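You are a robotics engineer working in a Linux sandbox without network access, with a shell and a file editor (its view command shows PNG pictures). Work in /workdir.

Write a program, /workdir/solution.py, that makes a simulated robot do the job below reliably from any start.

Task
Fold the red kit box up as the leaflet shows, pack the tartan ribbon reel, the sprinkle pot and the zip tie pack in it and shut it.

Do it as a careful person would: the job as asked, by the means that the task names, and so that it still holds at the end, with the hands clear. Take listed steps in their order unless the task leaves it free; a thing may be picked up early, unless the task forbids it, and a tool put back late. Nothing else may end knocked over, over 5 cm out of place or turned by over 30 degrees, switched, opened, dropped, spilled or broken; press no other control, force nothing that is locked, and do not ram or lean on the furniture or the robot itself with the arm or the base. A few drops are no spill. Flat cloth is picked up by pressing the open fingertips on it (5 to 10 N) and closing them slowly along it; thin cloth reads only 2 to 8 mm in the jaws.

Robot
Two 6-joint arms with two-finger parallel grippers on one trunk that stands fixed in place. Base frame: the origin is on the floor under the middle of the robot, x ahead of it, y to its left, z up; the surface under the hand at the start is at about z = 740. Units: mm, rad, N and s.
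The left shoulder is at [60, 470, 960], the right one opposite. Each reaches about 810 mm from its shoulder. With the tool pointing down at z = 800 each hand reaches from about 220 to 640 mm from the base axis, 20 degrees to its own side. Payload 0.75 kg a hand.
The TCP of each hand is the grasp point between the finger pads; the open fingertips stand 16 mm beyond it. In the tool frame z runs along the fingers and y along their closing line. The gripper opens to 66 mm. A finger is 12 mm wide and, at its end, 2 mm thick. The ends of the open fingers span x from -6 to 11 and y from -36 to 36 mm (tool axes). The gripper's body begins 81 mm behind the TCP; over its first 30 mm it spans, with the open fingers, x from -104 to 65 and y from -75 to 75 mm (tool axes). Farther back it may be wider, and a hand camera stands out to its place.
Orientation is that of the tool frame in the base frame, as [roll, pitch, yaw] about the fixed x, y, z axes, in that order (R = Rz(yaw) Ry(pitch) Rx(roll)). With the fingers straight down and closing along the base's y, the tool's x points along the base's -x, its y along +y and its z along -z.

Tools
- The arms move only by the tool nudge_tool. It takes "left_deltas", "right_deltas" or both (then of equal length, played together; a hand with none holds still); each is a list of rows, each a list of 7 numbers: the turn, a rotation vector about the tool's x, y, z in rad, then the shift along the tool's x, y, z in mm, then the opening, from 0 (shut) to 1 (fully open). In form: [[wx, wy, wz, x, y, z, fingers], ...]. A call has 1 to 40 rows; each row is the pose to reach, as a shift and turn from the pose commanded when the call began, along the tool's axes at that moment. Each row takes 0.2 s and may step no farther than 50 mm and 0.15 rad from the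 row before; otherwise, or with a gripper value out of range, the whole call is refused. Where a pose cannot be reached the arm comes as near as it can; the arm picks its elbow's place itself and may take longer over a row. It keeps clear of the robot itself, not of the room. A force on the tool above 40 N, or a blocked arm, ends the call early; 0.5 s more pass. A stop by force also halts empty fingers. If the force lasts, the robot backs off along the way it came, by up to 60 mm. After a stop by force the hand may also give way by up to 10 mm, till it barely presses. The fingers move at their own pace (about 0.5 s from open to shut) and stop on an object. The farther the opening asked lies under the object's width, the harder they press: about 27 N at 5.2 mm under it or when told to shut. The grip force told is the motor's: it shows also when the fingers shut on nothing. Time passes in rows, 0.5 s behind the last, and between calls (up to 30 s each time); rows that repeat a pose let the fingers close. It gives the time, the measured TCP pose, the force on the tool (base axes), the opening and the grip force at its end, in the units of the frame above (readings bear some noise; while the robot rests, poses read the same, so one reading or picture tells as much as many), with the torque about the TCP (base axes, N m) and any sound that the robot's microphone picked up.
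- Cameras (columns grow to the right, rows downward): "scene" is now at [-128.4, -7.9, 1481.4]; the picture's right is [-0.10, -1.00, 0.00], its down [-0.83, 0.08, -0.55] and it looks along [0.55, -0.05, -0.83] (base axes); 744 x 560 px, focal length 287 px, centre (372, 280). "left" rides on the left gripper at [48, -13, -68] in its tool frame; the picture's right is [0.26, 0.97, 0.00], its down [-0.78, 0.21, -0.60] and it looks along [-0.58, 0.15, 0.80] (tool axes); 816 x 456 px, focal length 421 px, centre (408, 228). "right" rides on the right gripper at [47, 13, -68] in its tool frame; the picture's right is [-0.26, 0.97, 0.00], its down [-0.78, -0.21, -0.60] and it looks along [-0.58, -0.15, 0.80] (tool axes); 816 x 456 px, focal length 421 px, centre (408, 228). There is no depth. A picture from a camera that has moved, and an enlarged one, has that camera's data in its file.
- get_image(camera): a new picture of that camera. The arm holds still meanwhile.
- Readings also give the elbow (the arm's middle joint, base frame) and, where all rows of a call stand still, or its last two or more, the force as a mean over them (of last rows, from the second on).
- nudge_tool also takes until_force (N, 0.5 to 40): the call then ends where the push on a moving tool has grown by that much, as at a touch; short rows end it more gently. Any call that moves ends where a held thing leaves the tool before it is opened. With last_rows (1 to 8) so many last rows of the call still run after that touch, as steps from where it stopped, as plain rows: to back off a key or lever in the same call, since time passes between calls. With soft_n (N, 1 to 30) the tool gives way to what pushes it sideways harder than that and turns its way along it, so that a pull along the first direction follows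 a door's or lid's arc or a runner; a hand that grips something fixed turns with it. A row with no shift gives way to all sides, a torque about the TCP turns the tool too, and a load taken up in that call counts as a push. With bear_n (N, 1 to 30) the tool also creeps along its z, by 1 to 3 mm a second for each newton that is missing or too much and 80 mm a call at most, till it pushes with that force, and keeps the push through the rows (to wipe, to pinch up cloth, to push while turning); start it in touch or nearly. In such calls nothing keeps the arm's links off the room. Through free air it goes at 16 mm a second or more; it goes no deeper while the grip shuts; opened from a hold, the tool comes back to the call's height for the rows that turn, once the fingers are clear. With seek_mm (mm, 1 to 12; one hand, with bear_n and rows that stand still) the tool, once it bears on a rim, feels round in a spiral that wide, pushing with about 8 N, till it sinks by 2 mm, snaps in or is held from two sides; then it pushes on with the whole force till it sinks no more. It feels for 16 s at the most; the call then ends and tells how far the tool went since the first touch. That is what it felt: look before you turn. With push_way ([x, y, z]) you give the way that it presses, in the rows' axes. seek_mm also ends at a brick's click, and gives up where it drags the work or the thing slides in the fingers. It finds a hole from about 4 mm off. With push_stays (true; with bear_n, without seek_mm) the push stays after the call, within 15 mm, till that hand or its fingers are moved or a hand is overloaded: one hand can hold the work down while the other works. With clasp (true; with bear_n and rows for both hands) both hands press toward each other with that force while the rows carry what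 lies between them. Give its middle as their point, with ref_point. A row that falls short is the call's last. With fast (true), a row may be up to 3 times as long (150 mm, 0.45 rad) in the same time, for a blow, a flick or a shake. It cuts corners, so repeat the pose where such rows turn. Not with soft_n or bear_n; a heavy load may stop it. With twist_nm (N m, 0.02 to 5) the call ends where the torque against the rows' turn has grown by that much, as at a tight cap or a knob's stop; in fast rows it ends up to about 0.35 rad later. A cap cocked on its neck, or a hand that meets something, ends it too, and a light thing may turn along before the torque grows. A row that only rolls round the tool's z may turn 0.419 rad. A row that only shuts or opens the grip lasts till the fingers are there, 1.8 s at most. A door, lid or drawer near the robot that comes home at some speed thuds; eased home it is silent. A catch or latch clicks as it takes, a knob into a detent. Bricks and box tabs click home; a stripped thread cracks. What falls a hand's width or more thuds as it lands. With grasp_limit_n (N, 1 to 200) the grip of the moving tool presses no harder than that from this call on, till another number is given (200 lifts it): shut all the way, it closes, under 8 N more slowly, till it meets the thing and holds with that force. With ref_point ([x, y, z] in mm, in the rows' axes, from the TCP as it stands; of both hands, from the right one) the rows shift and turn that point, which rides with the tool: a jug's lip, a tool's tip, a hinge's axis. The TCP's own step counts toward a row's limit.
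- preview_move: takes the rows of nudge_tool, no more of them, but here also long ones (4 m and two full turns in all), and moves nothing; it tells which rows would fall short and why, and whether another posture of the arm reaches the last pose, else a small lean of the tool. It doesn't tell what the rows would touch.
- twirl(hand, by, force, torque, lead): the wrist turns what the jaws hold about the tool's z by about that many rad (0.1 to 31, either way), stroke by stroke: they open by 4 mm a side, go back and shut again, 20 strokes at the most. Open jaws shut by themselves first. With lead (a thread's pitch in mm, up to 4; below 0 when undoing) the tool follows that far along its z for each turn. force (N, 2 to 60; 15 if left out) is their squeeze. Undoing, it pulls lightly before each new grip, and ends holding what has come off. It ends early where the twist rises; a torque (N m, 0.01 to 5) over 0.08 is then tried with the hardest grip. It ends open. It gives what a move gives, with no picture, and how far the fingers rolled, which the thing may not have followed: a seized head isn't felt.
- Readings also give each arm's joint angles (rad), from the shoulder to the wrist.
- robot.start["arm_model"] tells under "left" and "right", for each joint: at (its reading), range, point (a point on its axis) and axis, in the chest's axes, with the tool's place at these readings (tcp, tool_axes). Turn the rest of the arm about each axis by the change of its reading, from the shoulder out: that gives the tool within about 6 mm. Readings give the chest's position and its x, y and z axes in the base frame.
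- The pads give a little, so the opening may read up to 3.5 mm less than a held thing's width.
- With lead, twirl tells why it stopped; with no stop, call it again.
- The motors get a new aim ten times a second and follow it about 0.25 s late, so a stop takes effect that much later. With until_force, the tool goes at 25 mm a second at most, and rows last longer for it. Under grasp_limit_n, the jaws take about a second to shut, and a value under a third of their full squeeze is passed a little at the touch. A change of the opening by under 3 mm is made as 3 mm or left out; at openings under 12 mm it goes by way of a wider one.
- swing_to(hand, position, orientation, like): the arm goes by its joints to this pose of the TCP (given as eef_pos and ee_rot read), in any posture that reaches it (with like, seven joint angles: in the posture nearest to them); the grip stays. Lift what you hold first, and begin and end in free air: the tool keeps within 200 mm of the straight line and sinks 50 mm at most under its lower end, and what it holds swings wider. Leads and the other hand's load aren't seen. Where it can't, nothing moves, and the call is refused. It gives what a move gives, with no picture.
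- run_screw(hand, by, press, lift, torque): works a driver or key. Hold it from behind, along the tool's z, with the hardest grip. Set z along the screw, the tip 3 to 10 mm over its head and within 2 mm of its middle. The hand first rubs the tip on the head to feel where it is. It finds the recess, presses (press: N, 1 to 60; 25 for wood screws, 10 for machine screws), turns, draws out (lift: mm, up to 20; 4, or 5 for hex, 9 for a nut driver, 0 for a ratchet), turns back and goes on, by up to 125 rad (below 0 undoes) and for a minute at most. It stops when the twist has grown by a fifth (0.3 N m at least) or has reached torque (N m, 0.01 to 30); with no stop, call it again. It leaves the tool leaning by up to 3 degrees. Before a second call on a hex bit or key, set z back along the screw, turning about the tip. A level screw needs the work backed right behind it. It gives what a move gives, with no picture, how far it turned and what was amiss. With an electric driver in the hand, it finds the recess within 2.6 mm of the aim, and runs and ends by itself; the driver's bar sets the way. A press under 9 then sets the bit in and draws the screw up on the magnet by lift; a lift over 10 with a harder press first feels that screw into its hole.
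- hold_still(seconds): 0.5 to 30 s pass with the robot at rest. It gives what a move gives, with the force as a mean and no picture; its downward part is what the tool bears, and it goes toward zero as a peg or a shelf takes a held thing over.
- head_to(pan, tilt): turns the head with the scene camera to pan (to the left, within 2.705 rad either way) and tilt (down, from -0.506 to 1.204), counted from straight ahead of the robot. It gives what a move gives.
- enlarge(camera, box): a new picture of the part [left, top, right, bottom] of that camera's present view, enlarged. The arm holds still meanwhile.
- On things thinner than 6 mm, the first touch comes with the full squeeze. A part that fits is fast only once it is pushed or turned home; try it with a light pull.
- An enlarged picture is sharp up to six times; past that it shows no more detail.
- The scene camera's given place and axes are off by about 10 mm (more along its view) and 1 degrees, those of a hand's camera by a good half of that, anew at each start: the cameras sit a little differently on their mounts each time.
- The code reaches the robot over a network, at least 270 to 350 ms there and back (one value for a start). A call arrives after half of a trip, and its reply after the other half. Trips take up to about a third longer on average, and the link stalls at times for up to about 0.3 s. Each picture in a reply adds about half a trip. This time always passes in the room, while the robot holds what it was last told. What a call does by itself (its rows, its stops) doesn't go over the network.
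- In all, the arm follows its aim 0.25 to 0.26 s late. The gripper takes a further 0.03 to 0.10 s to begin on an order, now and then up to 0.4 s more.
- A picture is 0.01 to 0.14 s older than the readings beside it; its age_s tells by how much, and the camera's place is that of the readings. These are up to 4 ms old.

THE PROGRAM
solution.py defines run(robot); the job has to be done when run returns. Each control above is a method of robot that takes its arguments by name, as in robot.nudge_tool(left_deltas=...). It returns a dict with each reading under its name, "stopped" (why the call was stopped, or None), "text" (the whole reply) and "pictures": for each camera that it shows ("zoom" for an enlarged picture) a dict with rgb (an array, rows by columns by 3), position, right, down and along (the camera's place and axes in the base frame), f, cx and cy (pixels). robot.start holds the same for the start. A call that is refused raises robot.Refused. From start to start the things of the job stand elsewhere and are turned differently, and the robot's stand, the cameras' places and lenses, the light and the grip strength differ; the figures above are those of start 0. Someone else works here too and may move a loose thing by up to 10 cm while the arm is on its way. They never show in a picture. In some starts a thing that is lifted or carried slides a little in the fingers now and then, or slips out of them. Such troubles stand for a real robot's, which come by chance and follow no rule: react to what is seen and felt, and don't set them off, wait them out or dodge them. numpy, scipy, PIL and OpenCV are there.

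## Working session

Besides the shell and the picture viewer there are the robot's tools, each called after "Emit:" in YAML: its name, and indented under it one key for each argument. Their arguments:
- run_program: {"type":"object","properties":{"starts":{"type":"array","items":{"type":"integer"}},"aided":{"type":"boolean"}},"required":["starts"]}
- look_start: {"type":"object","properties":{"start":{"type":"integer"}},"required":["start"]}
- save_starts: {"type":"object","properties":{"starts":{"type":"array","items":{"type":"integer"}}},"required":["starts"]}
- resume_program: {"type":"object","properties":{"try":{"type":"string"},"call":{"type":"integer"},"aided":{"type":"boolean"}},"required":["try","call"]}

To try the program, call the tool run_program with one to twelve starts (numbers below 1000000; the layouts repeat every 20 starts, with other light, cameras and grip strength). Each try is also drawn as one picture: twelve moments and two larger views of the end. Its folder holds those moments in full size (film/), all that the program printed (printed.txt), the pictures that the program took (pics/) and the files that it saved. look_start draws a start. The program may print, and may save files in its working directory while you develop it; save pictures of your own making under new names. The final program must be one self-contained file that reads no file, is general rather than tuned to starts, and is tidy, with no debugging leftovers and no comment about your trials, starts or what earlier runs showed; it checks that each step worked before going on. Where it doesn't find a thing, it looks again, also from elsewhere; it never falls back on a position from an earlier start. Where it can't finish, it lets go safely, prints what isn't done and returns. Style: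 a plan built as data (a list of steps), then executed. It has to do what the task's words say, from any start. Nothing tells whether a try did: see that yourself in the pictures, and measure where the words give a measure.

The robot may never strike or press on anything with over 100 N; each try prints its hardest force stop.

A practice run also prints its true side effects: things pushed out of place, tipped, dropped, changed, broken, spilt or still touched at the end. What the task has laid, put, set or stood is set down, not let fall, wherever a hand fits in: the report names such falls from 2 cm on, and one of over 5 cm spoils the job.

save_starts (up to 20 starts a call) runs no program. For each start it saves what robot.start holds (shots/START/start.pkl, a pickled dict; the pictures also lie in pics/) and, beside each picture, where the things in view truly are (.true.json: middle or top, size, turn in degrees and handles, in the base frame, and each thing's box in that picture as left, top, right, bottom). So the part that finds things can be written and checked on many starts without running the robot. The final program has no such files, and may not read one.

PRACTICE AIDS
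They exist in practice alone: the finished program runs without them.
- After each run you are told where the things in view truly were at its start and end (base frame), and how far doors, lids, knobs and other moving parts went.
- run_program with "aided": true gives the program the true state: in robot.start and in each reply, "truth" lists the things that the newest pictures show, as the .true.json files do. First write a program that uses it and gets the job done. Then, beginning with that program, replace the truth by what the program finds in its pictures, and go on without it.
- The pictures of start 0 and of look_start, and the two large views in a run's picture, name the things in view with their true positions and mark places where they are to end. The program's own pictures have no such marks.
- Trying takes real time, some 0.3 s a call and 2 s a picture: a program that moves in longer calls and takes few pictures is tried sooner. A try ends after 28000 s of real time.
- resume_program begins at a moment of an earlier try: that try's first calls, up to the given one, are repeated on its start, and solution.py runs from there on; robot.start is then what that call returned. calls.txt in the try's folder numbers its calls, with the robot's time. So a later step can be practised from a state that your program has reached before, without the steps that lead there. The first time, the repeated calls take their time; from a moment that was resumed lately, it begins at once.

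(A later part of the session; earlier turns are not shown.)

```bash
cd /workdir && ls && wc -l src/*.py && cat dev/dry2.py | head -150
```

```text
__pycache__
detail.txt
dev
geo_truth.py
log.txt
mk.sh
pics
runs
shots
solution.py
src
start0
  132 src/a_base.py
  119 src/b_arm.py
  113 src/c_box.py
  225 src/d_sight.py
   77 src/e_table.py
  183 src/f_rig.py
  395 src/g_plan.py
  197 src/h_calib.py
  282 src/i_walls.py
  169 src/j_lid.py
  177 src/k_items.py
   88 src/z_run.py
 2157 total
import sys
exec(open('/workdir/dev/ld.py').read()); exec(open('src/z_run.py').read())
class Fake:
    class Refused(Exception): pass
    def __init__(s,start): s.start=start; s.cmd={h:read_pose(start,h) for h in SIGN}; s.t=0; s.calls=0; s.rows=0
    def reply(s):
        r={'t':s.t,'text':'','stopped':None}; s.calls+=1
        for h,T in s.cmd.items():
            q=ik(h,T); r.update({h+'_eef_pos':T[:3,3],h+'_ee_rot':Rotation.from_matrix(T[:3,:3]).as_euler('xyz'),h+'_joint angles':np.insert(q,2,0),h+'_grasp_force':2,h+'_opening':GAP[0]})
        return r
    def nudge_tool(s,**k):
        for h in SIGN:
            if h+'_deltas' in k:
                R=np.array(k[h+'_deltas']); s.cmd[h]=s.cmd[h]@twist(R[-1,:6]); n=len(R)
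        s.t+=n*.2+1; return s.reply()
    def hold_still(s,seconds): s.t+=seconds; return s.reply()
    def swing_to(s,hand,position,orientation,like): s.cmd[hand]=pose(Rotation.from_euler('xyz',orientation).as_matrix(),position); return s.reply()
GAP=[20]
CUR=[None]
EXP={'side':91,'ear':85,'wing':90}
def look(self,guesses={}):
    t=CUR[0]; A=self.angles; self.robot.looks=getattr(self.robot,'looks',0)+1
    if guesses:
        n=list(guesses)[0]
        if 'raise the front' in t: A.update(zip(ROLL,(30,9,1)))
        elif 'tuck' in t: self.clicks+=2
        elif 'lift the lid' in t: A['lid']=5
        elif 'raise the back' in t: A.update(zip(BACK,(31,20,0)))
        elif n=='flap': A[n]=54
        elif 'shut' in t: pass
        else: A[n]=EXP[n.split()[-1]]
    return set(NAMES)
Job.look=look
import traceback
def back_off(job):
    if os.environ.get('WHY'): traceback.print_exc()
    raise KeyError
_pr=print
def print(*a,**k):
    _pr(*a,**k)
    if os.environ.get('WHY') and str(a[0]).startswith('After'): traceback.print_exc()
def settle(*a,**k): pass
def shortfall(*a): return np.zeros(3)
xyh=lambda B:'%.0f,%.0f,%.0f'%(B[0,3],B[1,3],heading(B)%360)
OUT=[]
_arr=arrange
def arrange(job,*a,**k):
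    t=time.process_time(); r=_arr(job,*a,**k); OUT.append('%s%.0f'%(r[0].hand[0],sum(c.cost for c in r))+('[%.0fs]'%(time.process_time()-t) if time.process_time()-t>5 else '')); return r
_sl=slide
def slide(job,goal,ch): OUT.append('->'+xyh(goal)+('' if len(ch)>1 else ch[0].hand[0].upper())); _sl(job,goal,ch)
_att=attempt
def attempt(job,step):
    CUR[0]=step.text; OUT.append(' '+ab(step.text.replace('fold the ','').replace('the ',''))+':')
    if job.attempt>0: raise KeyError
    return _att(job,step)
def spot_items(job,names,near,view=None,span=0):
    for n in names:
        t=job.truth[n]
        note_item(job,n,job.items[n] if n in job.items else ITEMS[n].block._replace(pose=on_table(*t['centre'][:2],0 if is_round(n) else t['yaw'])@SUPPORTED))
    return list(names)
def aim_at_item(job,name,k): return k
def in_hand(job,name): return True
def truth_items(job,start_no):
    T=json.load(open(glob.glob(f'shots/{start_no}/**/*scene*.true.json',recursive=True)[0])); T=T if isinstance(T,list) else T.get('things',T)
    return {t['name']:t for t in T}
def setup(s):
    st=pickle.load(open(f'shots/{s}/start.pkl','rb')); robot=Fake(st); job=Job(robot); d=truth_items(job,s); b=d['red kit box']
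    job.box=on_table(*b['centre'][:2],b['yaw']); job.calibrated=True; job.overview=lambda:job.scene; v=job.scene
    f=v.refine(inv(job.box)@v.camera,FLAT,LOOSE,0,(14,8,4,3,2)); job.scene.camera=job.box@f.camera; job.truth=d; CUR.append(d); survey(job)
    for h in SIGN: job.swing(h,PARKED[h])
    return job,robot,b
if __name__=='__main__':
  for s in map(int,sys.argv[1:]):
    job,robot,b=setup(s)
    OUT.clear(); t=time.process_time()
    try: u=execute(job,make_plan(job))
    except KeyError: u='FAIL'
    print(s,xyh(on_table(*b['centre'][:2],b['yaw'])),''.join(OUT),'| t %.0f calls %d looks %d cpu %.0f'%(robot.t,robot.calls,robot.looks,time.process_time()-t),u or '',flush=True)
```

```bash
cd /workdir && cat src/a_base.py src/b_arm.py src/c_box.py
```

```text
"""Folds the red kit box as its leaflet shows, packs the three trims in it and shuts it.

The box is followed in the scene camera as a jointed model, and the flat blank serves as
the target on which cameras and arms are calibrated. One hand holds the box down while
the other folds. Card springs back, so each crease is bent past its angle and then looked
at again. PLAN, at the end of the file, lists the steps.

Lengths are in mm and forces in N; creases and leans are in degrees, joints in rad.
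"""
import re
from collections import namedtuple
from functools import partial
from itertools import product

import cv2
import numpy as np
from scipy.optimize import least_squares
from scipy.spatial.transform import Rotation

TABLE = 740.0
X, Y, UP = np.eye(3)
NOTHING = np.zeros(3)
DOWN = np.diag([-1.0, 1.0, -1.0])


class Stuck(Exception):
    """A step cannot go on the way it was planned."""


# ---------------------------------------------------------------------------- geometry

def sin(degrees):
    return np.sin(np.radians(degrees))


def cos(degrees):
    return np.cos(np.radians(degrees))


def tan(degrees):
    return np.tan(np.radians(degrees))


def norm(v):
    return np.linalg.norm(v, axis=-1)


def unit(v):
    v = np.asarray(v, float)
    return v / (norm(v)[..., None] + 1e-12)


def cross(a, b):
    return np.array([a[1] * b[2] - a[2] * b[1], a[2] * b[0] - a[0] * b[2],
                     a[0] * b[1] - a[1] * b[0]])


def spin(axis, angle):
    """Rotation about a unit axis by an angle in rad."""
    x, y, z = axis
    K = np.array([[0, -z, y], [z, 0, -x], [-y, x, 0]])
    return np.eye(3) + np.sin(angle) * K + (1 - np.cos(angle)) * K @ K


def turn(axis, degrees):
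    return spin(axis, np.radians(degrees))


def rotvec(R):
    return Rotation.from_matrix(R).as_rotvec()


def frame(z, y):
    """Orientation with the given z axis and a y axis as near as can be to the given one."""
    z = unit(z)
    y = unit(y - z * (z @ y))
    return np.array([cross(y, z), y, z]).T


def pose(R, p):
    T = np.eye(4)
    T[:3, :3], T[:3, 3] = R, p
    return T


def on_table(x, y, yaw):
    return pose(turn(UP, yaw), (x, y, TABLE))


def heading(T):
    return np.degrees(np.arctan2(T[1, 0], T[0, 0]))


def twist(x):
    """Pose from a rotation vector and a shift."""
    return pose(spin(unit(x[:3]), norm(x[:3])), x[3:6])


def inv(T):
    return pose(T[:3, :3].T, -T[:3, :3].T @ T[:3, 3])


def apply(T, points):
    return np.asarray(points, float) @ T[:3, :3].T + T[:3, 3]


def shifted(T, by):
    return pose(T[:3, :3], T[:3, 3] + by)


def between(A, B, t):
    step = twist(np.r_[rotvec(A[:3, :3].T @ B[:3, :3]) * t, NOTHING])
    return shifted(A @ step, (B[:3, 3] - A[:3, 3]) * t)


def count_steps(A, B, length, angle):
    """How many steps of at most this length and angle (rad) lead from pose A to pose B."""
    need = max(norm(B[:3, 3] - A[:3, 3]) / length, norm(rotvec(A[:3, :3].T @ B[:3, :3])) / angle)
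    return max(1, int(np.ceil(need - 1e-6)))


def line(A, B, length, angle):
    n = count_steps(A, B, length, angle)
    return [between(A, B, k / n) for k in range(1, n + 1)]


def block_distance(points, low, high):
    """Signed distance of points from an axis-aligned block."""
    d = np.maximum(np.asarray(low) - points, points - np.asarray(high))
    return norm(np.maximum(d, 0)) + np.minimum(d.max(-1), 0)


# ---------------------------------------------------------------------------- the arms

SIGN = {'left': -1.0, 'right': 1.0}
OTHER = {'left': 'right', 'right': 'left'}
SHOULDER = {hand: np.array([60, -470 * s, 960.0]) for hand, s in SIGN.items()}
JOINT_LOW = np.array([-3.054, -1.815, 0.035, -3.054, -1.832, -3.054])
JOINT_HIGH = np.array([3.054, 1.221, 3.106, 3.054, 2.199, 3.054])
FLANGE = np.array([[0, 0, 1.0], [0, 1, 0], [-1, 0, 0]])
UPPER_ARM, CRANK, FOREARM, HAND = np.hypot(60, 300), np.arctan2(60, 300), 300.0, 200.0
FULL_GAP = 66.0
TIP_Z, TIP_X = 15.6, (-2.84, 7.06)

# How the soft joints fall short: sag per N m of weight, friction band, stiffness in N m/rad.
SAG = np.array([0, 2.85, 1.5, 9, 5, 0]) * 1e-3
BAND = np.array([3, 12.5, 8, 3, 5, 3.3]) * 1e-3
BAND_PER_LOAD = np.array([0, 1, 0, 0, 0, 0]) * 1e-3
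STIFFNESS = np.array([150, 265, 227, 100, 150, 30.0])


def linkage(hand, q):
    """The tool's pose, and a point on each joint's axis and that axis."""
    s, shoulder = SIGN[hand], SHOULDER[hand]
    R0 = spin(UP, s * q[0])
    elbow = shoulder + R0 @ spin(Y, q[1]) @ (60, 0, 300)
    R2 = R0 @ spin(Y, q[1] + q[2] - np.pi / 2)
    wrist = elbow + FOREARM * R2[:, 0]
    R3 = R2 @ spin(X, s * q[3])
    R5 = R3 @ spin(Y, q[4]) @ spin(X, s * q[5])
    points = np.array([shoulder, shoulder, elbow, wrist, wrist, wrist])
    axes = np.array([s * UP, R0[:, 1], R0[:, 1], s * R2[:, 0], R3[:, 1], s * R5[:, 0]])
    return pose(R5 @ FLANGE, wrist + HAND * R5[:, 0]), points, axes


def fk(hand, q):
    return linkage(hand, q)[0]


def ik(hand, T, near=None):
    """Joint angles (elbow up) for a tool pose, or None where it is out of reach."""
    s, d = SIGN[hand], T[:3, 3] - HAND * T[:3, 2] - SHOULDER[hand]
    out, far = np.hypot(d[0], d[1]), norm(d)
    if far > UPPER_ARM + FOREARM - 1:
        return None
    spread = np.clip((UPPER_ARM ** 2 + far ** 2 - FOREARM ** 2) / (2 * UPPER_ARM * far), -1, 1)
    upper = np.pi / 2 - np.arctan2(d[2], out) - np.arccos(spread)
    fore = np.arctan2(UPPER_ARM * np.cos(upper) - d[2], out - UPPER_ARM * np.sin(upper))
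    swing = np.arctan2(d[1], d[0])
    M = (spin(UP, swing) @ spin(Y, fore)).T @ T[:3, :3] @ FLANGE.T
    rolls = s * np.arctan2((M[1, 0], M[0, 1]), (-M[2, 0], M[0, 2]))
    q = np.array([s * swing, upper - CRANK, fore - upper + CRANK + np.pi / 2,
                  rolls[0], np.arccos(np.clip(M[0, 0], -1, 1)), rolls[1]])
    if near is None:
        return q
    flipped = q * (1, 1, 1, 1, -1, 1) - np.pi * np.sign(q) * (0, 0, 0, 1, 0, 1)
    return min(q, flipped, key=lambda option: np.abs(option - near).sum())


def margin(q):
    """How far a posture keeps from the joints' limits."""
    return -1 if q is None else min((q - JOINT_LOW).min(), (JOINT_HIGH - q).min())


def tip(gap=0, side=0):
    """A fingertip (side 1 or -1), or the point between the two, in the tool frame."""
    return np.array([np.mean(TIP_X), side * gap / 2, TIP_Z])


def jacobian(hand, q):
    T, points, axes = linkage(hand, q)
    return np.r_[np.cross(axes, apply(T, tip()) - points).T / 1000, axes.T]


def weight_torques(hand, q):
    T, points, axes = linkage(hand, q)
    torques = np.zeros(6)
    for kg, middle, joints in ((0.9, points[2], 2), (0.55, points[3], 4),
                               (0.9, apply(T, (-8, 0, -110)), 6)):
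        levers = (np.cross(UP, middle - points) * axes).sum(1)
        torques[:joints] += 9.81e-3 * kg * levers[:joints]
    return torques


def hand_outline(hand):
    """Points on the hand's surface in the tool frame, and how each moves as the jaws open."""
    fingers = [(x, side * y, TIP_Z - d, side / 2) for d in (0, 10, 22, 36, 50, 66, 86)
               for side in (1, -1) for x in (TIP_X[0] - .365 * min(d, 70), TIP_X[1] + .194 * d)
               for y in (.1 * d, 1.75 + .46 * min(d, 62))]
    rail = product((-25, 25), np.linspace(-75, 75, 7), (-76, -102), [0])
    camera = [(x, 13 * SIGN[hand] + y, z, 0) for x, z in ((38, -62), (65, -82), (60, -110))
              for y in (-22, 22)]
    motor = product((-104, -65), (-30, 30), (-90, -135), [0])
    return np.array([*fingers, *rail, *camera, *motor], float)


HAND_OUTLINE = {hand: hand_outline(hand) for hand in SIGN}


def hand_points(hand, gap):
    """The hand's outline at an opening; the first 24 points lie near the fingertips."""
    return HAND_OUTLINE[hand][:, :3] + HAND_OUTLINE[hand][:, 3:] * gap * Y


def arm_spheres(hand, q, gap):
    """Spheres (x, y, z, radius) that stand in for the hand and the forearm."""
    T, points, _ = linkage(hand, q)
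    spheres = [(0, side * (gap / 2 + y), z, r) for side in (1, -1)
               for y, z, r in ((2, 8, 8), (7, -12, 14), (13, -35, 21), (17, -60, 27))]
    spheres += [(0, y, -88, 28) for y in (-55, -28, 0, 28, 55)]
    spheres += [(48, 13 * SIGN[hand], -84, 30), (-48, 0, -112, 32), (-80, 0, -112, 32),
                (0, 0, -125, 42), (0, 0, -165, 42), (0, 0, -205, 48)]
    spheres = np.array(spheres, float)
    forearm = points[3] + np.outer((.15, .35, .55, .75, 1), points[2] - points[3])
    return np.r_[np.c_[apply(T, spheres[:, :3]), spheres[:, 3]], np.c_[forearm, [45] * 5]]


def sphere_gap(A, B):
    return (norm(A[:, None, :3] - B[None, :, :3]) - A[:, None, 3] - B[None, :, 3]).min()


# ---------------------------------------------------------------------------- the box
# The box frame has its origin under the middle of the base, y toward the lid and x toward
# the right side. Panels are given as they lie in the flat blank; 0 degrees is flat.

CARD = 3.0
Panel = namedtuple('Panel', 'parent hinge way outline')


def box_panels():
    def across(parent, y, way, half):
        return Panel(parent, (0, y, CARD / 2), way * Y, half + [(-a, b) for a, b in half[::-1]])

    panels = {
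        'base': across(None, 0, 0, [(96.4, -101.7), (96.4, 101.7)]),
        'front wall': across('base', -101.7, -1, [(97.5, -152.6), (97.5, -101.7)]),
        'wall top': across('front wall', -152.6, -1, [(93, -159.5), (93, -152.6)]),
        'inner wall': across('wall top', -159.5, -1, [
            (35, -207.5), (37, -210.5), (69, -210.5), (71, -207.5), (90.3, -207.5), (93, -159.5)]),
        'back wall': across('base', 101.7, 1, [(96, 101.7), (96, 152.7)]),
        'lid': across('back wall', 152.7, 1, [(92, 152.7), (92, 346)]),
        'flap': across('lid', 346, 1, [(86.5, 346), (75.5, 389)])}
    for side, s in (('right', 1), ('left', -1)):
        for name, parent, hinge, way, outline in (
                ('side', 'base', (96.4, 0), s * X,
                 [(96.4, -98.3), (146.6, -98.3), (146.6, 98.3), (96.4, 98.3)]),
                ('front ear', f'{side} side', (121, -98.3), -Y,
                 [(99.4, -157.3), (134.5, -157.3), (144.3, -138), (144.3, -98.3), (99.4, -98.3)]),
                ('back ear', f'{side} side', (121, 98.3), Y,
                 [(99.4, 98.3), (144.5, 98.3), (144.5, 137), (135, 156.3), (99.4, 156.3)]),
                ('wing', 'lid', (92, 250), s * X,
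                 [(92, 158.5), (100, 160), (109, 166), (117.5, 176), (126, 189.5), (134.5, 206),
                  (134.5, 322.5), (92, 338.5)])):
            panels[f'{side} {name}'] = Panel(parent, (s * hinge[0], hinge[1], CARD / 2), way,
                                             [(s * x, y) for x, y in outline][::s])
    return panels


PANELS = box_panels()
NAMES = list(PANELS)
HINGES = NAMES[1:]
FLAT = dict.fromkeys(HINGES, 0.0)
CORNERS = {name: np.c_[p.outline, np.zeros(len(p.outline))] for name, p in PANELS.items()}
ROLL = ('front wall', 'wall top', 'inner wall')
BACK = ('back wall', 'lid', 'flap')
WINGS = ('right wing', 'left wing')


def carries(hinge, name):
    """Whether a panel moves with a hinge."""
    return name == hinge or name is not None and carries(hinge, PANELS[name].parent)


def family(hinge):
    return [name for name in NAMES if carries(hinge, name)]


CARRIED = np.array([[carries(hinge, name) for hinge in HINGES] for name in NAMES])


def place(name, angles):
    """Pose of a panel in the box frame; creases that are not given lie flat."""
    return np.eye(4) if name == 'base' else place(PANELS[name].parent, angles) @ bend(name, angles)


def bend(name, angles):
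    panel = PANELS[name]
    R = turn(cross(panel.way, UP), angles.get(name, 0))
    return pose(R, panel.hinge - R @ panel.hinge)


def places(angles):
    """Poses of all panels, in the order of NAMES."""
    found = {'base': np.eye(4)}
    for name in HINGES:
        found[name] = found[PANELS[name].parent] @ bend(name, angles)
    return np.array(list(found.values()))


def rim_samples(spacing):
    """Points along every outline: panel, point, direction, and whether the edge is a cut."""
    rows = []
    for k, name in enumerate(NAMES):
        creases = [p for n, p in PANELS.items() if name in (n, p.parent) and p.parent]
        for a, b in zip(CORNERS[name], np.roll(CORNERS[name], -1, 0)):
            cut = not any(abs((a - p.hinge) @ p.way) + abs((b - p.hinge) @ p.way) < 1
                          for p in creases)
            n = int(norm(b - a) / spacing + .3)
            rows += [(k, a + (b - a) * (i + .5) / n, unit(b - a), cut) for i in range(n)]
    return [np.array(column) for column in zip(*rows)]


def hull_planes():
    """For each panel, lines (a, b, c) that all have a x + b y + c < 0 inside it."""
    planes = np.tile([0, 0, -1.0], (len(NAMES), 8, 1))
    for k, name in enumerate(NAMES):
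        hull = cv2.convexHull(np.float32(PANELS[name].outline))[:, 0]
        out = unit((np.roll(hull, -1, 0) - hull)[:, ::-1] * (1, -1))
        planes[k, :len(hull)] = np.c_[out, -(out * hull).sum(1)]
    return planes


HULLS = hull_planes()


OUTLINE = rim_samples(18.0)


def box_points(B, angles):
    """Points along all edges of the box when it stands at B."""
    F = (B @ places(angles))[OUTLINE[0]]
    return np.einsum('nij,nj->ni', F[:, :3, :3], OUTLINE[1]) + F[:, :3, 3]
```

```bash
cd /workdir && cat src/g_plan.py
```

```text
# ---------------------------------------------------------------------------- planning and moving
# A stroke is a list of keys in the box frame: a tool pose, the opening, the force to push
# with, the mm to go in a row and the rows to rest. A choice is one way to make a stroke.

Key = namedtuple('Key', 'T gap push step rest', defaults=(NOTHING, 6, 0))
Choice = namedtuple('Choice', 'cost hand keys tag spheres', defaults=(None,))
ASIDE = {'left': pose(DOWN, (340, 260, 960)), 'right': pose(DOWN, (340, -380, 960))}
PARKED = {'left': pose(DOWN, (330, 480, 1000)), 'right': pose(DOWN, (330, -560, 1000))}


def key(R, point, touch, *rest, **named):
    """The key that has the tool's point touch at a point of the box frame."""
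    return Key(pose(R, np.asarray(point, float) - R @ touch), *rest, **named)


def lifted(k, height, step=12):
    return k._replace(T=shifted(k.T, height * UP), push=NOTHING, step=step, rest=0)


def drawn_back(k, length, step=12):
    return k._replace(T=shifted(k.T, -length * k.T[:3, 2]), push=NOTHING, step=step, rest=0)


def low_corner(R):
    """The x of the fingertip's edge that is lowest at this orientation."""
    return TIP_X[0] if R[2, 0] > 0.02 else TIP_X[1] if R[2, 0] < -0.02 else tip()[0]


def leaning(lean, toward, flip):
    """The tool leaning back toward a bearing, with the jaws across the lean."""
    way = np.array([cos(toward), sin(toward), 0])
    return frame(-way * tan(lean) - UP, flip * cross(UP, way))


def bearing(B, hand, spot):
    """The direction of the hand's shoulder from a spot, in the box frame."""
    d = apply(inv(B), SHOULDER[hand])[:2] - spot
    return np.degrees(np.arctan2(d[1], d[0]))


def strain(q):
    """How awkward a posture is; infinite where it is of no use."""
    if margin(q) < 0.1 or q[2] < 0.35 or q[4] < 0.25:
        return np.inf
    excess = ((1.2 - q[2]) / 0.35, (0.62 - q[2]) / 0.1, (0.55 - q[4]) / 0.2,
              (0.35 - margin(q)) / 0.2, (abs(q[3]) - 0.8) / 0.6)
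    return sum(max(0, e) ** 2 for e in excess)


class Room:
    """What the hands keep clear of when the box stands at B, but for the things to touch."""

    def __init__(self, job, B, touch=(), least=4):
        self.B, self.least = B, least
        blocks = [b for name, b in {**job.things, **job.items}.items() if name not in touch]
        self.things = len(blocks)
        blocks += [block._replace(pose=B @ block.pose) for block in job.packed.values()]
        for name, F in zip(NAMES, places(job.angles)):
            corners = CORNERS[name]
            if name not in touch and apply(F, corners)[:, 2].max() > 6:
                blocks.append(Block(B @ F, corners.min(0), corners.max(0) + CARD * UP))
        self.poses, self.low, self.high = (np.array(column) for column in zip(*blocks))

    def distances(self, points):
        local = (points - self.poses[:, None, :3, 3]) @ self.poses[:, :3, :3]
        return block_distance(local, self.low[:, None], self.high[:, None]).min(1)

    def box_gap(self, angles):
        return self.distances(box_points(self.B, angles))[:self.things].min()

    def hand_gap(self, hand, T, gap):
        points = apply(T, hand_points(hand, gap))
        return min(self.distances(points).min(), points[24:, 2].min() - TABLE)

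    def rate(self, choice):
        """The choice with the cost of its postures added, or None if it cannot be made."""
        postures, cost, gap = [], 0, np.inf
        for k in choice.keys:
            q = ik(choice.hand, self.B @ k.T)
            cost = max(cost, strain(q))
            if cost == np.inf or postures and np.abs(q - postures[-1]).max() > 1.5:
                return None
            postures.append(q)
        some = [*zip(postures, choice.keys)][::-max(1, len(postures) // 8)]
        for k in choice.keys[:2] + [k for _, k in some]:
            gap = min(gap, self.hand_gap(choice.hand, self.B @ k.T, k.gap))
            if gap < self.least:
                return None
        return choice._replace(cost=choice.cost + cost + (max(0, 16 - gap) / 6) ** 2,
                               spheres=[(q, k.gap) for q, k in some])

    def rank(self, choices, count=60):
        best = sorted(filter(None, map(self.rate, choices)), key=lambda c: c.cost)[:count]
        return [c._replace(spheres=np.concatenate([arm_spheres(c.hand, *s) for s in c.spheres]))
                for c in best]


def best_pair(first, second, mismatch=lambda a, b: 0):
    """The cheapest two choices that the two hands can make together: cost and the two."""
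    best = (np.inf, None, None)
    for a, b in product(first, second):
        cost = a.cost + b.cost + mismatch(a.tag, b.tag)
        if a.hand != b.hand and cost < best[0]:
            gap = sphere_gap(a.spheres, b.spheres)
            cost += np.inf if gap < 6 else (max(0, 35 - gap) / 12) ** 2
            best = min(best, (cost, a, b), key=lambda option: option[0])
    return best


def route(job, hand, T, gap):
    """A free way to T, as the poses up and across, and those down."""
    room, other, start = Room(job, job.box), job.arms[OTHER[hand]].spheres(), job.arms[hand].goal()
    random = np.random.default_rng(job.attempt)
    detours = [[], [ASIDE[hand]], [PARKED[hand]]] + [
        [shifted(between(start, T, random.uniform()), random.uniform((-120, -150, 0), (60, 150, 160)))]
        for _ in range(40)]

    def free(poses, least):
        return all(room.hand_gap(hand, P, gap) > least for P in poses)

    for clear, vias, height in product((14 if job.calibrated else 30, 5), detours,
                                       (810, 840, 870, 910, 960, 1020, 1080)):
        ends = [shifted(E, max(0, height - E[2, 3]) * UP) for E in (start, *vias, T)]
        postures = [ik(hand, E) for E in ends]
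        if any(margin(q) < 0.06 or q[2] < 0.3 for q in postures):
            continue
        across = []
        for a, b in zip(postures, postures[1:]):
            n = max(np.abs(b - a).max() / 0.11, count_steps(fk(hand, a), fk(hand, b), 38, 0.125))
            across += list(np.linspace(a, b, int(n) + 2)[1:])
        up, down = line(start, ends[0], 25, 0.1), line(ends[-1], T, 22, 0.1)
        if (free((fk(hand, q) for q in across[:-1]), clear)
                and all(sphere_gap(arm_spheres(hand, q, gap), other) > 8 for q in across[:-1])
                and all(free(leg, min(clear, room.hand_gap(hand, E, gap)) - 5)
                        for leg, E in ((up, start), (down, T)))):
            return up + [fk(hand, q) for q in across], down
    raise Stuck(f'there is no free way for the {hand} hand')


def go(job, hand, T, gap, check=None):
    """Takes a hand through free air to T; check is called before it comes down."""
    arm = job.arms[hand]
    if np.abs(arm.solve(T) - arm.q).max() < 0.06:
        return stroke(job, hand, [Key(inv(job.box) @ T, gap, step=8)])
    across, down = route(job, hand, T, max(gap, arm.gap))
    path = [(P, arm.gap if k < 2 else gap, NOTHING) for k, P in enumerate(across + down)]
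    arm.trim = np.zeros(6)
    if check:
        job.play({hand: path[:len(across)]})
        check()
        path = path[len(across):]
    job.play({hand: path})


def reach(job, hand, keys, check=None):
    go(job, hand, job.box @ keys[0].T, keys[0].gap, check)


def strokes(job, keys, braced=False, **options):
    """Takes each hand through its keys, all in the same time.

    In a braced stroke of one hand, the other, which holds the box down, pushes against it.
    """
    paths = {}
    for hand in keys:
        arm = job.arms[hand]
        arm.trim, path = np.zeros(6), [(arm.goal(), arm.gap, arm.push)]
        for k in keys[hand]:
            (A, gap, push), T, force = path[-1], job.box @ k.T, job.box[:3, :3] @ k.push
            n = max(count_steps(A, T, k.step, k.step / 90), int(norm(force - push) / 6 + .99))
            path += [(between(A, T, t), gap + (k.gap - gap) * t, push + (force - push) * t)
                     for t in np.minimum(np.arange(1, n + 1 + k.rest) / n, 1)]
        paths[hand] = path[1:]
        if braced:
            holder = job.arms[OTHER[hand]]
            paths[holder.hand] = [
                (holder.goal(), holder.gap, holder.push * UP - 0.6 * push * (X + Y))
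                for *_, push in path[1:]]
    n = max(map(len, paths.values()))
    job.play({hand: [path[int(np.ceil((k + 1) * len(path) / n)) - 1] for k in range(n)]
              for hand, path in paths.items()}, **options)


def stroke(job, hand, keys, **options):
    strokes(job, {hand: keys}, **options)


def present(job, hand):
    """The key that a hand is at."""
    arm = job.arms[hand]
    return Key(inv(job.box) @ arm.goal(), arm.gap, job.box[:3, :3].T @ arm.push)


def shortfall(job, hand):
    """By how much the fingertips have fallen short of their goal, in the box frame."""
    goal, there = apply(job.arms[hand].goal(), tip()), apply(job.where(hand), tip())
    return job.box[:3, :3].T @ (goal - there)


def settle(job, hand, tolerance=2, tries=2):
    """Leans on the joints until the hand is where it is meant to be."""
    arm = job.arms[hand]
    for _ in range(tries):
        if norm(shortfall(job, hand)) < tolerance:
            break
        arm.trim = np.clip(arm.trim + arm.q - job.joints(hand), -.05, .05)
        job.play({hand: [(arm.goal(), arm.gap, arm.push)] * 2})


def let_go(job, *hands):
    """Eases off whichever of the hands is pressing, and lifts it."""
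    for hand in hands:
        if norm(job.arms[hand].push) > 0:
            k = present(job, hand)
            stroke(job, hand, [lifted(k, 0), lifted(k, 25)])


def park(job, *hands):
    let_go(job, *hands)
    for hand in sorted(hands, key=lambda h: -job.arms[h].goal()[2, 3]):
        if count_steps(job.arms[hand].goal(), PARKED[hand], 20, 0.2) > 1:
            go(job, hand, PARKED[hand], job.arms[hand].gap)


def back_off(job):
    """Frees both hands after a mishap and brings them to their parking places."""
    for hand, arm in job.arms.items():
        k = Key(inv(job.box) @ job.where(hand), FULL_GAP, rest=3)
        if job.where(hand)[2, 3] < 980:
            for keys in ([k, drawn_back(k, 45, 9)], [k, lifted(k, 45)], [k]):
                try:
                    stroke(job, hand, keys, grasp_limit_n=200)
                    break
                except Stuck:
                    arm.q = job.joints(hand)
    for hand in SIGN:
        try:
            park(job, hand)
        except Stuck:
            job.arms[hand].q = job.joints(hand)
        job.swing(hand, PARKED[hand])


def measure(job, guesses):
    """Looks at creases, and takes the hands out of the view until the first can be seen."""
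    idle = [hand for hand in SIGN if not job.arms[hand].push.any()]
    for hands in ((), idle[:1], idle, SIGN):
        park(job, *hands)
        try:
            if job.look(guesses) >= set(list(guesses)[:1]):
                return
        except Stuck:
            pass
    raise Stuck('the box cannot be made out')


# ---------------------------------------------------------------------------- holding and sliding

def press_keys(R, spot, gap, force, level=CARD):
    touch = (low_corner(R), 0, TIP_Z)
    return [key(R, (*spot, level + 19), touch, gap), key(R, (*spot, level + 1), touch, gap),
            key(R, (*spot, level), touch, gap, -force * UP)]


def holds(job, B, hands, spots):
    """The ways to hold the box down with open fingertips at one of the spots (x, y, force)."""
    room, found, lightest = Room(job, B), [], min(spot[2] for spot in spots)
    for hand, (*spot, force) in product(hands, spots):
        found += room.rank([
            Choice((lean / 45) ** 2 + (force - lightest) / 3, hand,
                   press_keys(leaning(lean, bearing(B, hand, spot) + swing, flip), spot, 60, force),
                   spot)
            for lean, swing, flip in product((12, 24, 34, 44), (-45, -20, 0, 25), (1, -1))], 14)
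    return sorted(found, key=lambda choice: choice.cost)


def make_way(job, choice):
    """Takes the other hand off if it stands where this choice needs room."""
    other = OTHER[choice.hand]
    let_go(job, *SIGN)
    if sphere_gap(job.arms[other].spheres(), choice.spheres) < 30:
        go(job, other, ASIDE[other], job.arms[other].gap)


def hold_down(job, hold):
    make_way(job, hold)
    reach(job, hold.hand, hold.keys, job.check_box)
    stroke(job, hold.hand, hold.keys[1:3])
    job.check_box()


def sliders(job, goal):
    """Where to press to slide the box: with one hand if it needn't turn, or else with both."""
    room, arrived, ranked = Room(job, job.box), Room(job, goal), []
    reaches = {'left': (-30, -65) + (-130, -180) * int(job.angles['front wall'] < 5),
               'right': (30, 65) + (130, 230) * int(job.angles['back wall'] < 5)}
    turning = abs(heading(inv(job.box) @ goal)) > 0.1
    for hand, ys in reaches.items():
        choices = []
        for spot, lean, swing, flip in product(product((-55, 0, 55), ys), (8, 20, 28, 36, 44),
                                               (-45, -20, 0, 30), (1, -1)):
            R = leaning(lean, bearing(job.box, hand, spot) + swing, flip)
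            cost = (lean / 30) ** 2 + (-abs(spot[1]) if turning else np.hypot(*spot)) / 150
            choices.append(Choice(cost, hand, press_keys(R, spot, 0, 11), spot))
        ranked.append(room.rank(filter(None, map(arrived.rate, choices)), 40))
    if turning:
        return list(filter(None, best_pair(*ranked)[1:]))
    return sorted(ranked[0] + ranked[1], key=lambda choice: choice.cost)[:1]


def slide(job, goal, choices):
    """Slides the box over the table under the fingertips."""
    hands, start = [choice.hand for choice in choices], job.box
    make_way(job, choices[0])
    park(job, *(hand for hand in SIGN if hand not in hands))
    for choice in choices:
        reach(job, choice.hand, choice.keys, job.check_box if choice is choices[-1] else None)
    strokes(job, {choice.hand: choice.keys[1:] for choice in choices})
    for _ in range(3):
        if len(hands) == 1:
            goal = pose(job.box[:3, :3], goal[:3, 3])
        way = line(np.eye(4), inv(job.box) @ goal, 25, 0.1)
        grips = {hand: present(job, hand) for hand in hands}
        if not all(Room(job, goal, NAMES, 0).rate(Choice(0, hand, [k], None))
                   for hand, k in grips.items()):
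            break
        strokes(job, {hand: [k._replace(T=M @ k.T, step=12) for M in way]
                      for hand, k in grips.items()})
        job.box = goal
        job.look()
        if count_steps(job.box, goal, 4, 0.02) == 1 or count_steps(job.box, start, 4, 0.02) == 1:
            break
    eased = {hand: k._replace(T=shifted(k.T, -shortfall(job, hand) * (1, 1, 0)))
             for hand in hands for k in [present(job, hand)]}
    strokes(job, {hand: [k._replace(push=k.push / 2), lifted(k, 0), lifted(k, 25)]
                  for hand, k in eased.items()})


def arrange(job, home, planner, later={}, ease=1.5, enough=9):
    """Gives the planner's choices, after sliding the box near home if that serves them.

    later holds crease angles that also need room; ease is what it is worth not to slide.
    """
    def remoteness(B):
        turned = heading(B) % 360 - 180
        return (((B[0, 3] - home[0]) / 28) ** 2 + ((B[1, 3] - home[1]) / 70) ** 2
                + (turned / 7) ** 2)

    def clearance(B):
        room = Room(job, B)
        return min(room.box_gap(job.angles), room.box_gap({**job.angles, **later}))

    def better_place(yaws):
        best, effort, goal, tried = plan[0] + remoteness(job.box) - ease, plan[0], None, 0
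        grid = product(home[0] + np.arange(-90, 31, 15), home[1] + np.arange(-180, 31, 12), yaws)
        for B in sorted((on_table(*spot) for spot in grid), key=remoteness):
            if effort < enough and remoteness(B) + effort > best or tried > 24 and best < np.inf:
                break
            if remoteness(B) < best and clearance(B) > 5:
                there, tried = planner(B)[0], tried + 1
                cost = there + remoteness(B) + max(0, 14 - clearance(B)) / 3
                if cost < best:
                    best, effort, goal = cost, there, B
        return goal

    for _ in range(2):
        plan = planner(job.box) if clearance(job.box) > 1 else (np.inf,)
        now = heading(job.box) % 360
        for yaws in ([now if abs(now - yaw) < 2 else yaw for yaw in range(150, 201, 10)], [now]):
            goal = better_place(yaws)
            choices = goal is not None and sliders(job, goal)
            if choices:
                slide(job, goal, choices)
                plan = planner(job.box)
            if choices or goal is None:
                break
        if plan[0] < np.inf:
            return plan[1:]
    raise Stuck('the hands find no postures for it')


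def askew(offset):
    """The cost of pushing along a line that misses the holding hand by this much."""
    return (offset / 20) ** 2 if abs(offset) < 45 else np.inf


def with_holder(job, work, touch, hands, spots, mismatch=lambda a, b: 0, least=4):
    """A planner for a stroke of one hand while the other holds the box down."""
    def planner(B):
        ranked = Room(job, B, touch, least).rank(work(B) if callable(work) else work)
        helpers = [hand for hand in hands if any(choice.hand != hand for choice in ranked)]
        return best_pair(ranked, holds(job, B, helpers, spots), mismatch)
    return planner
```

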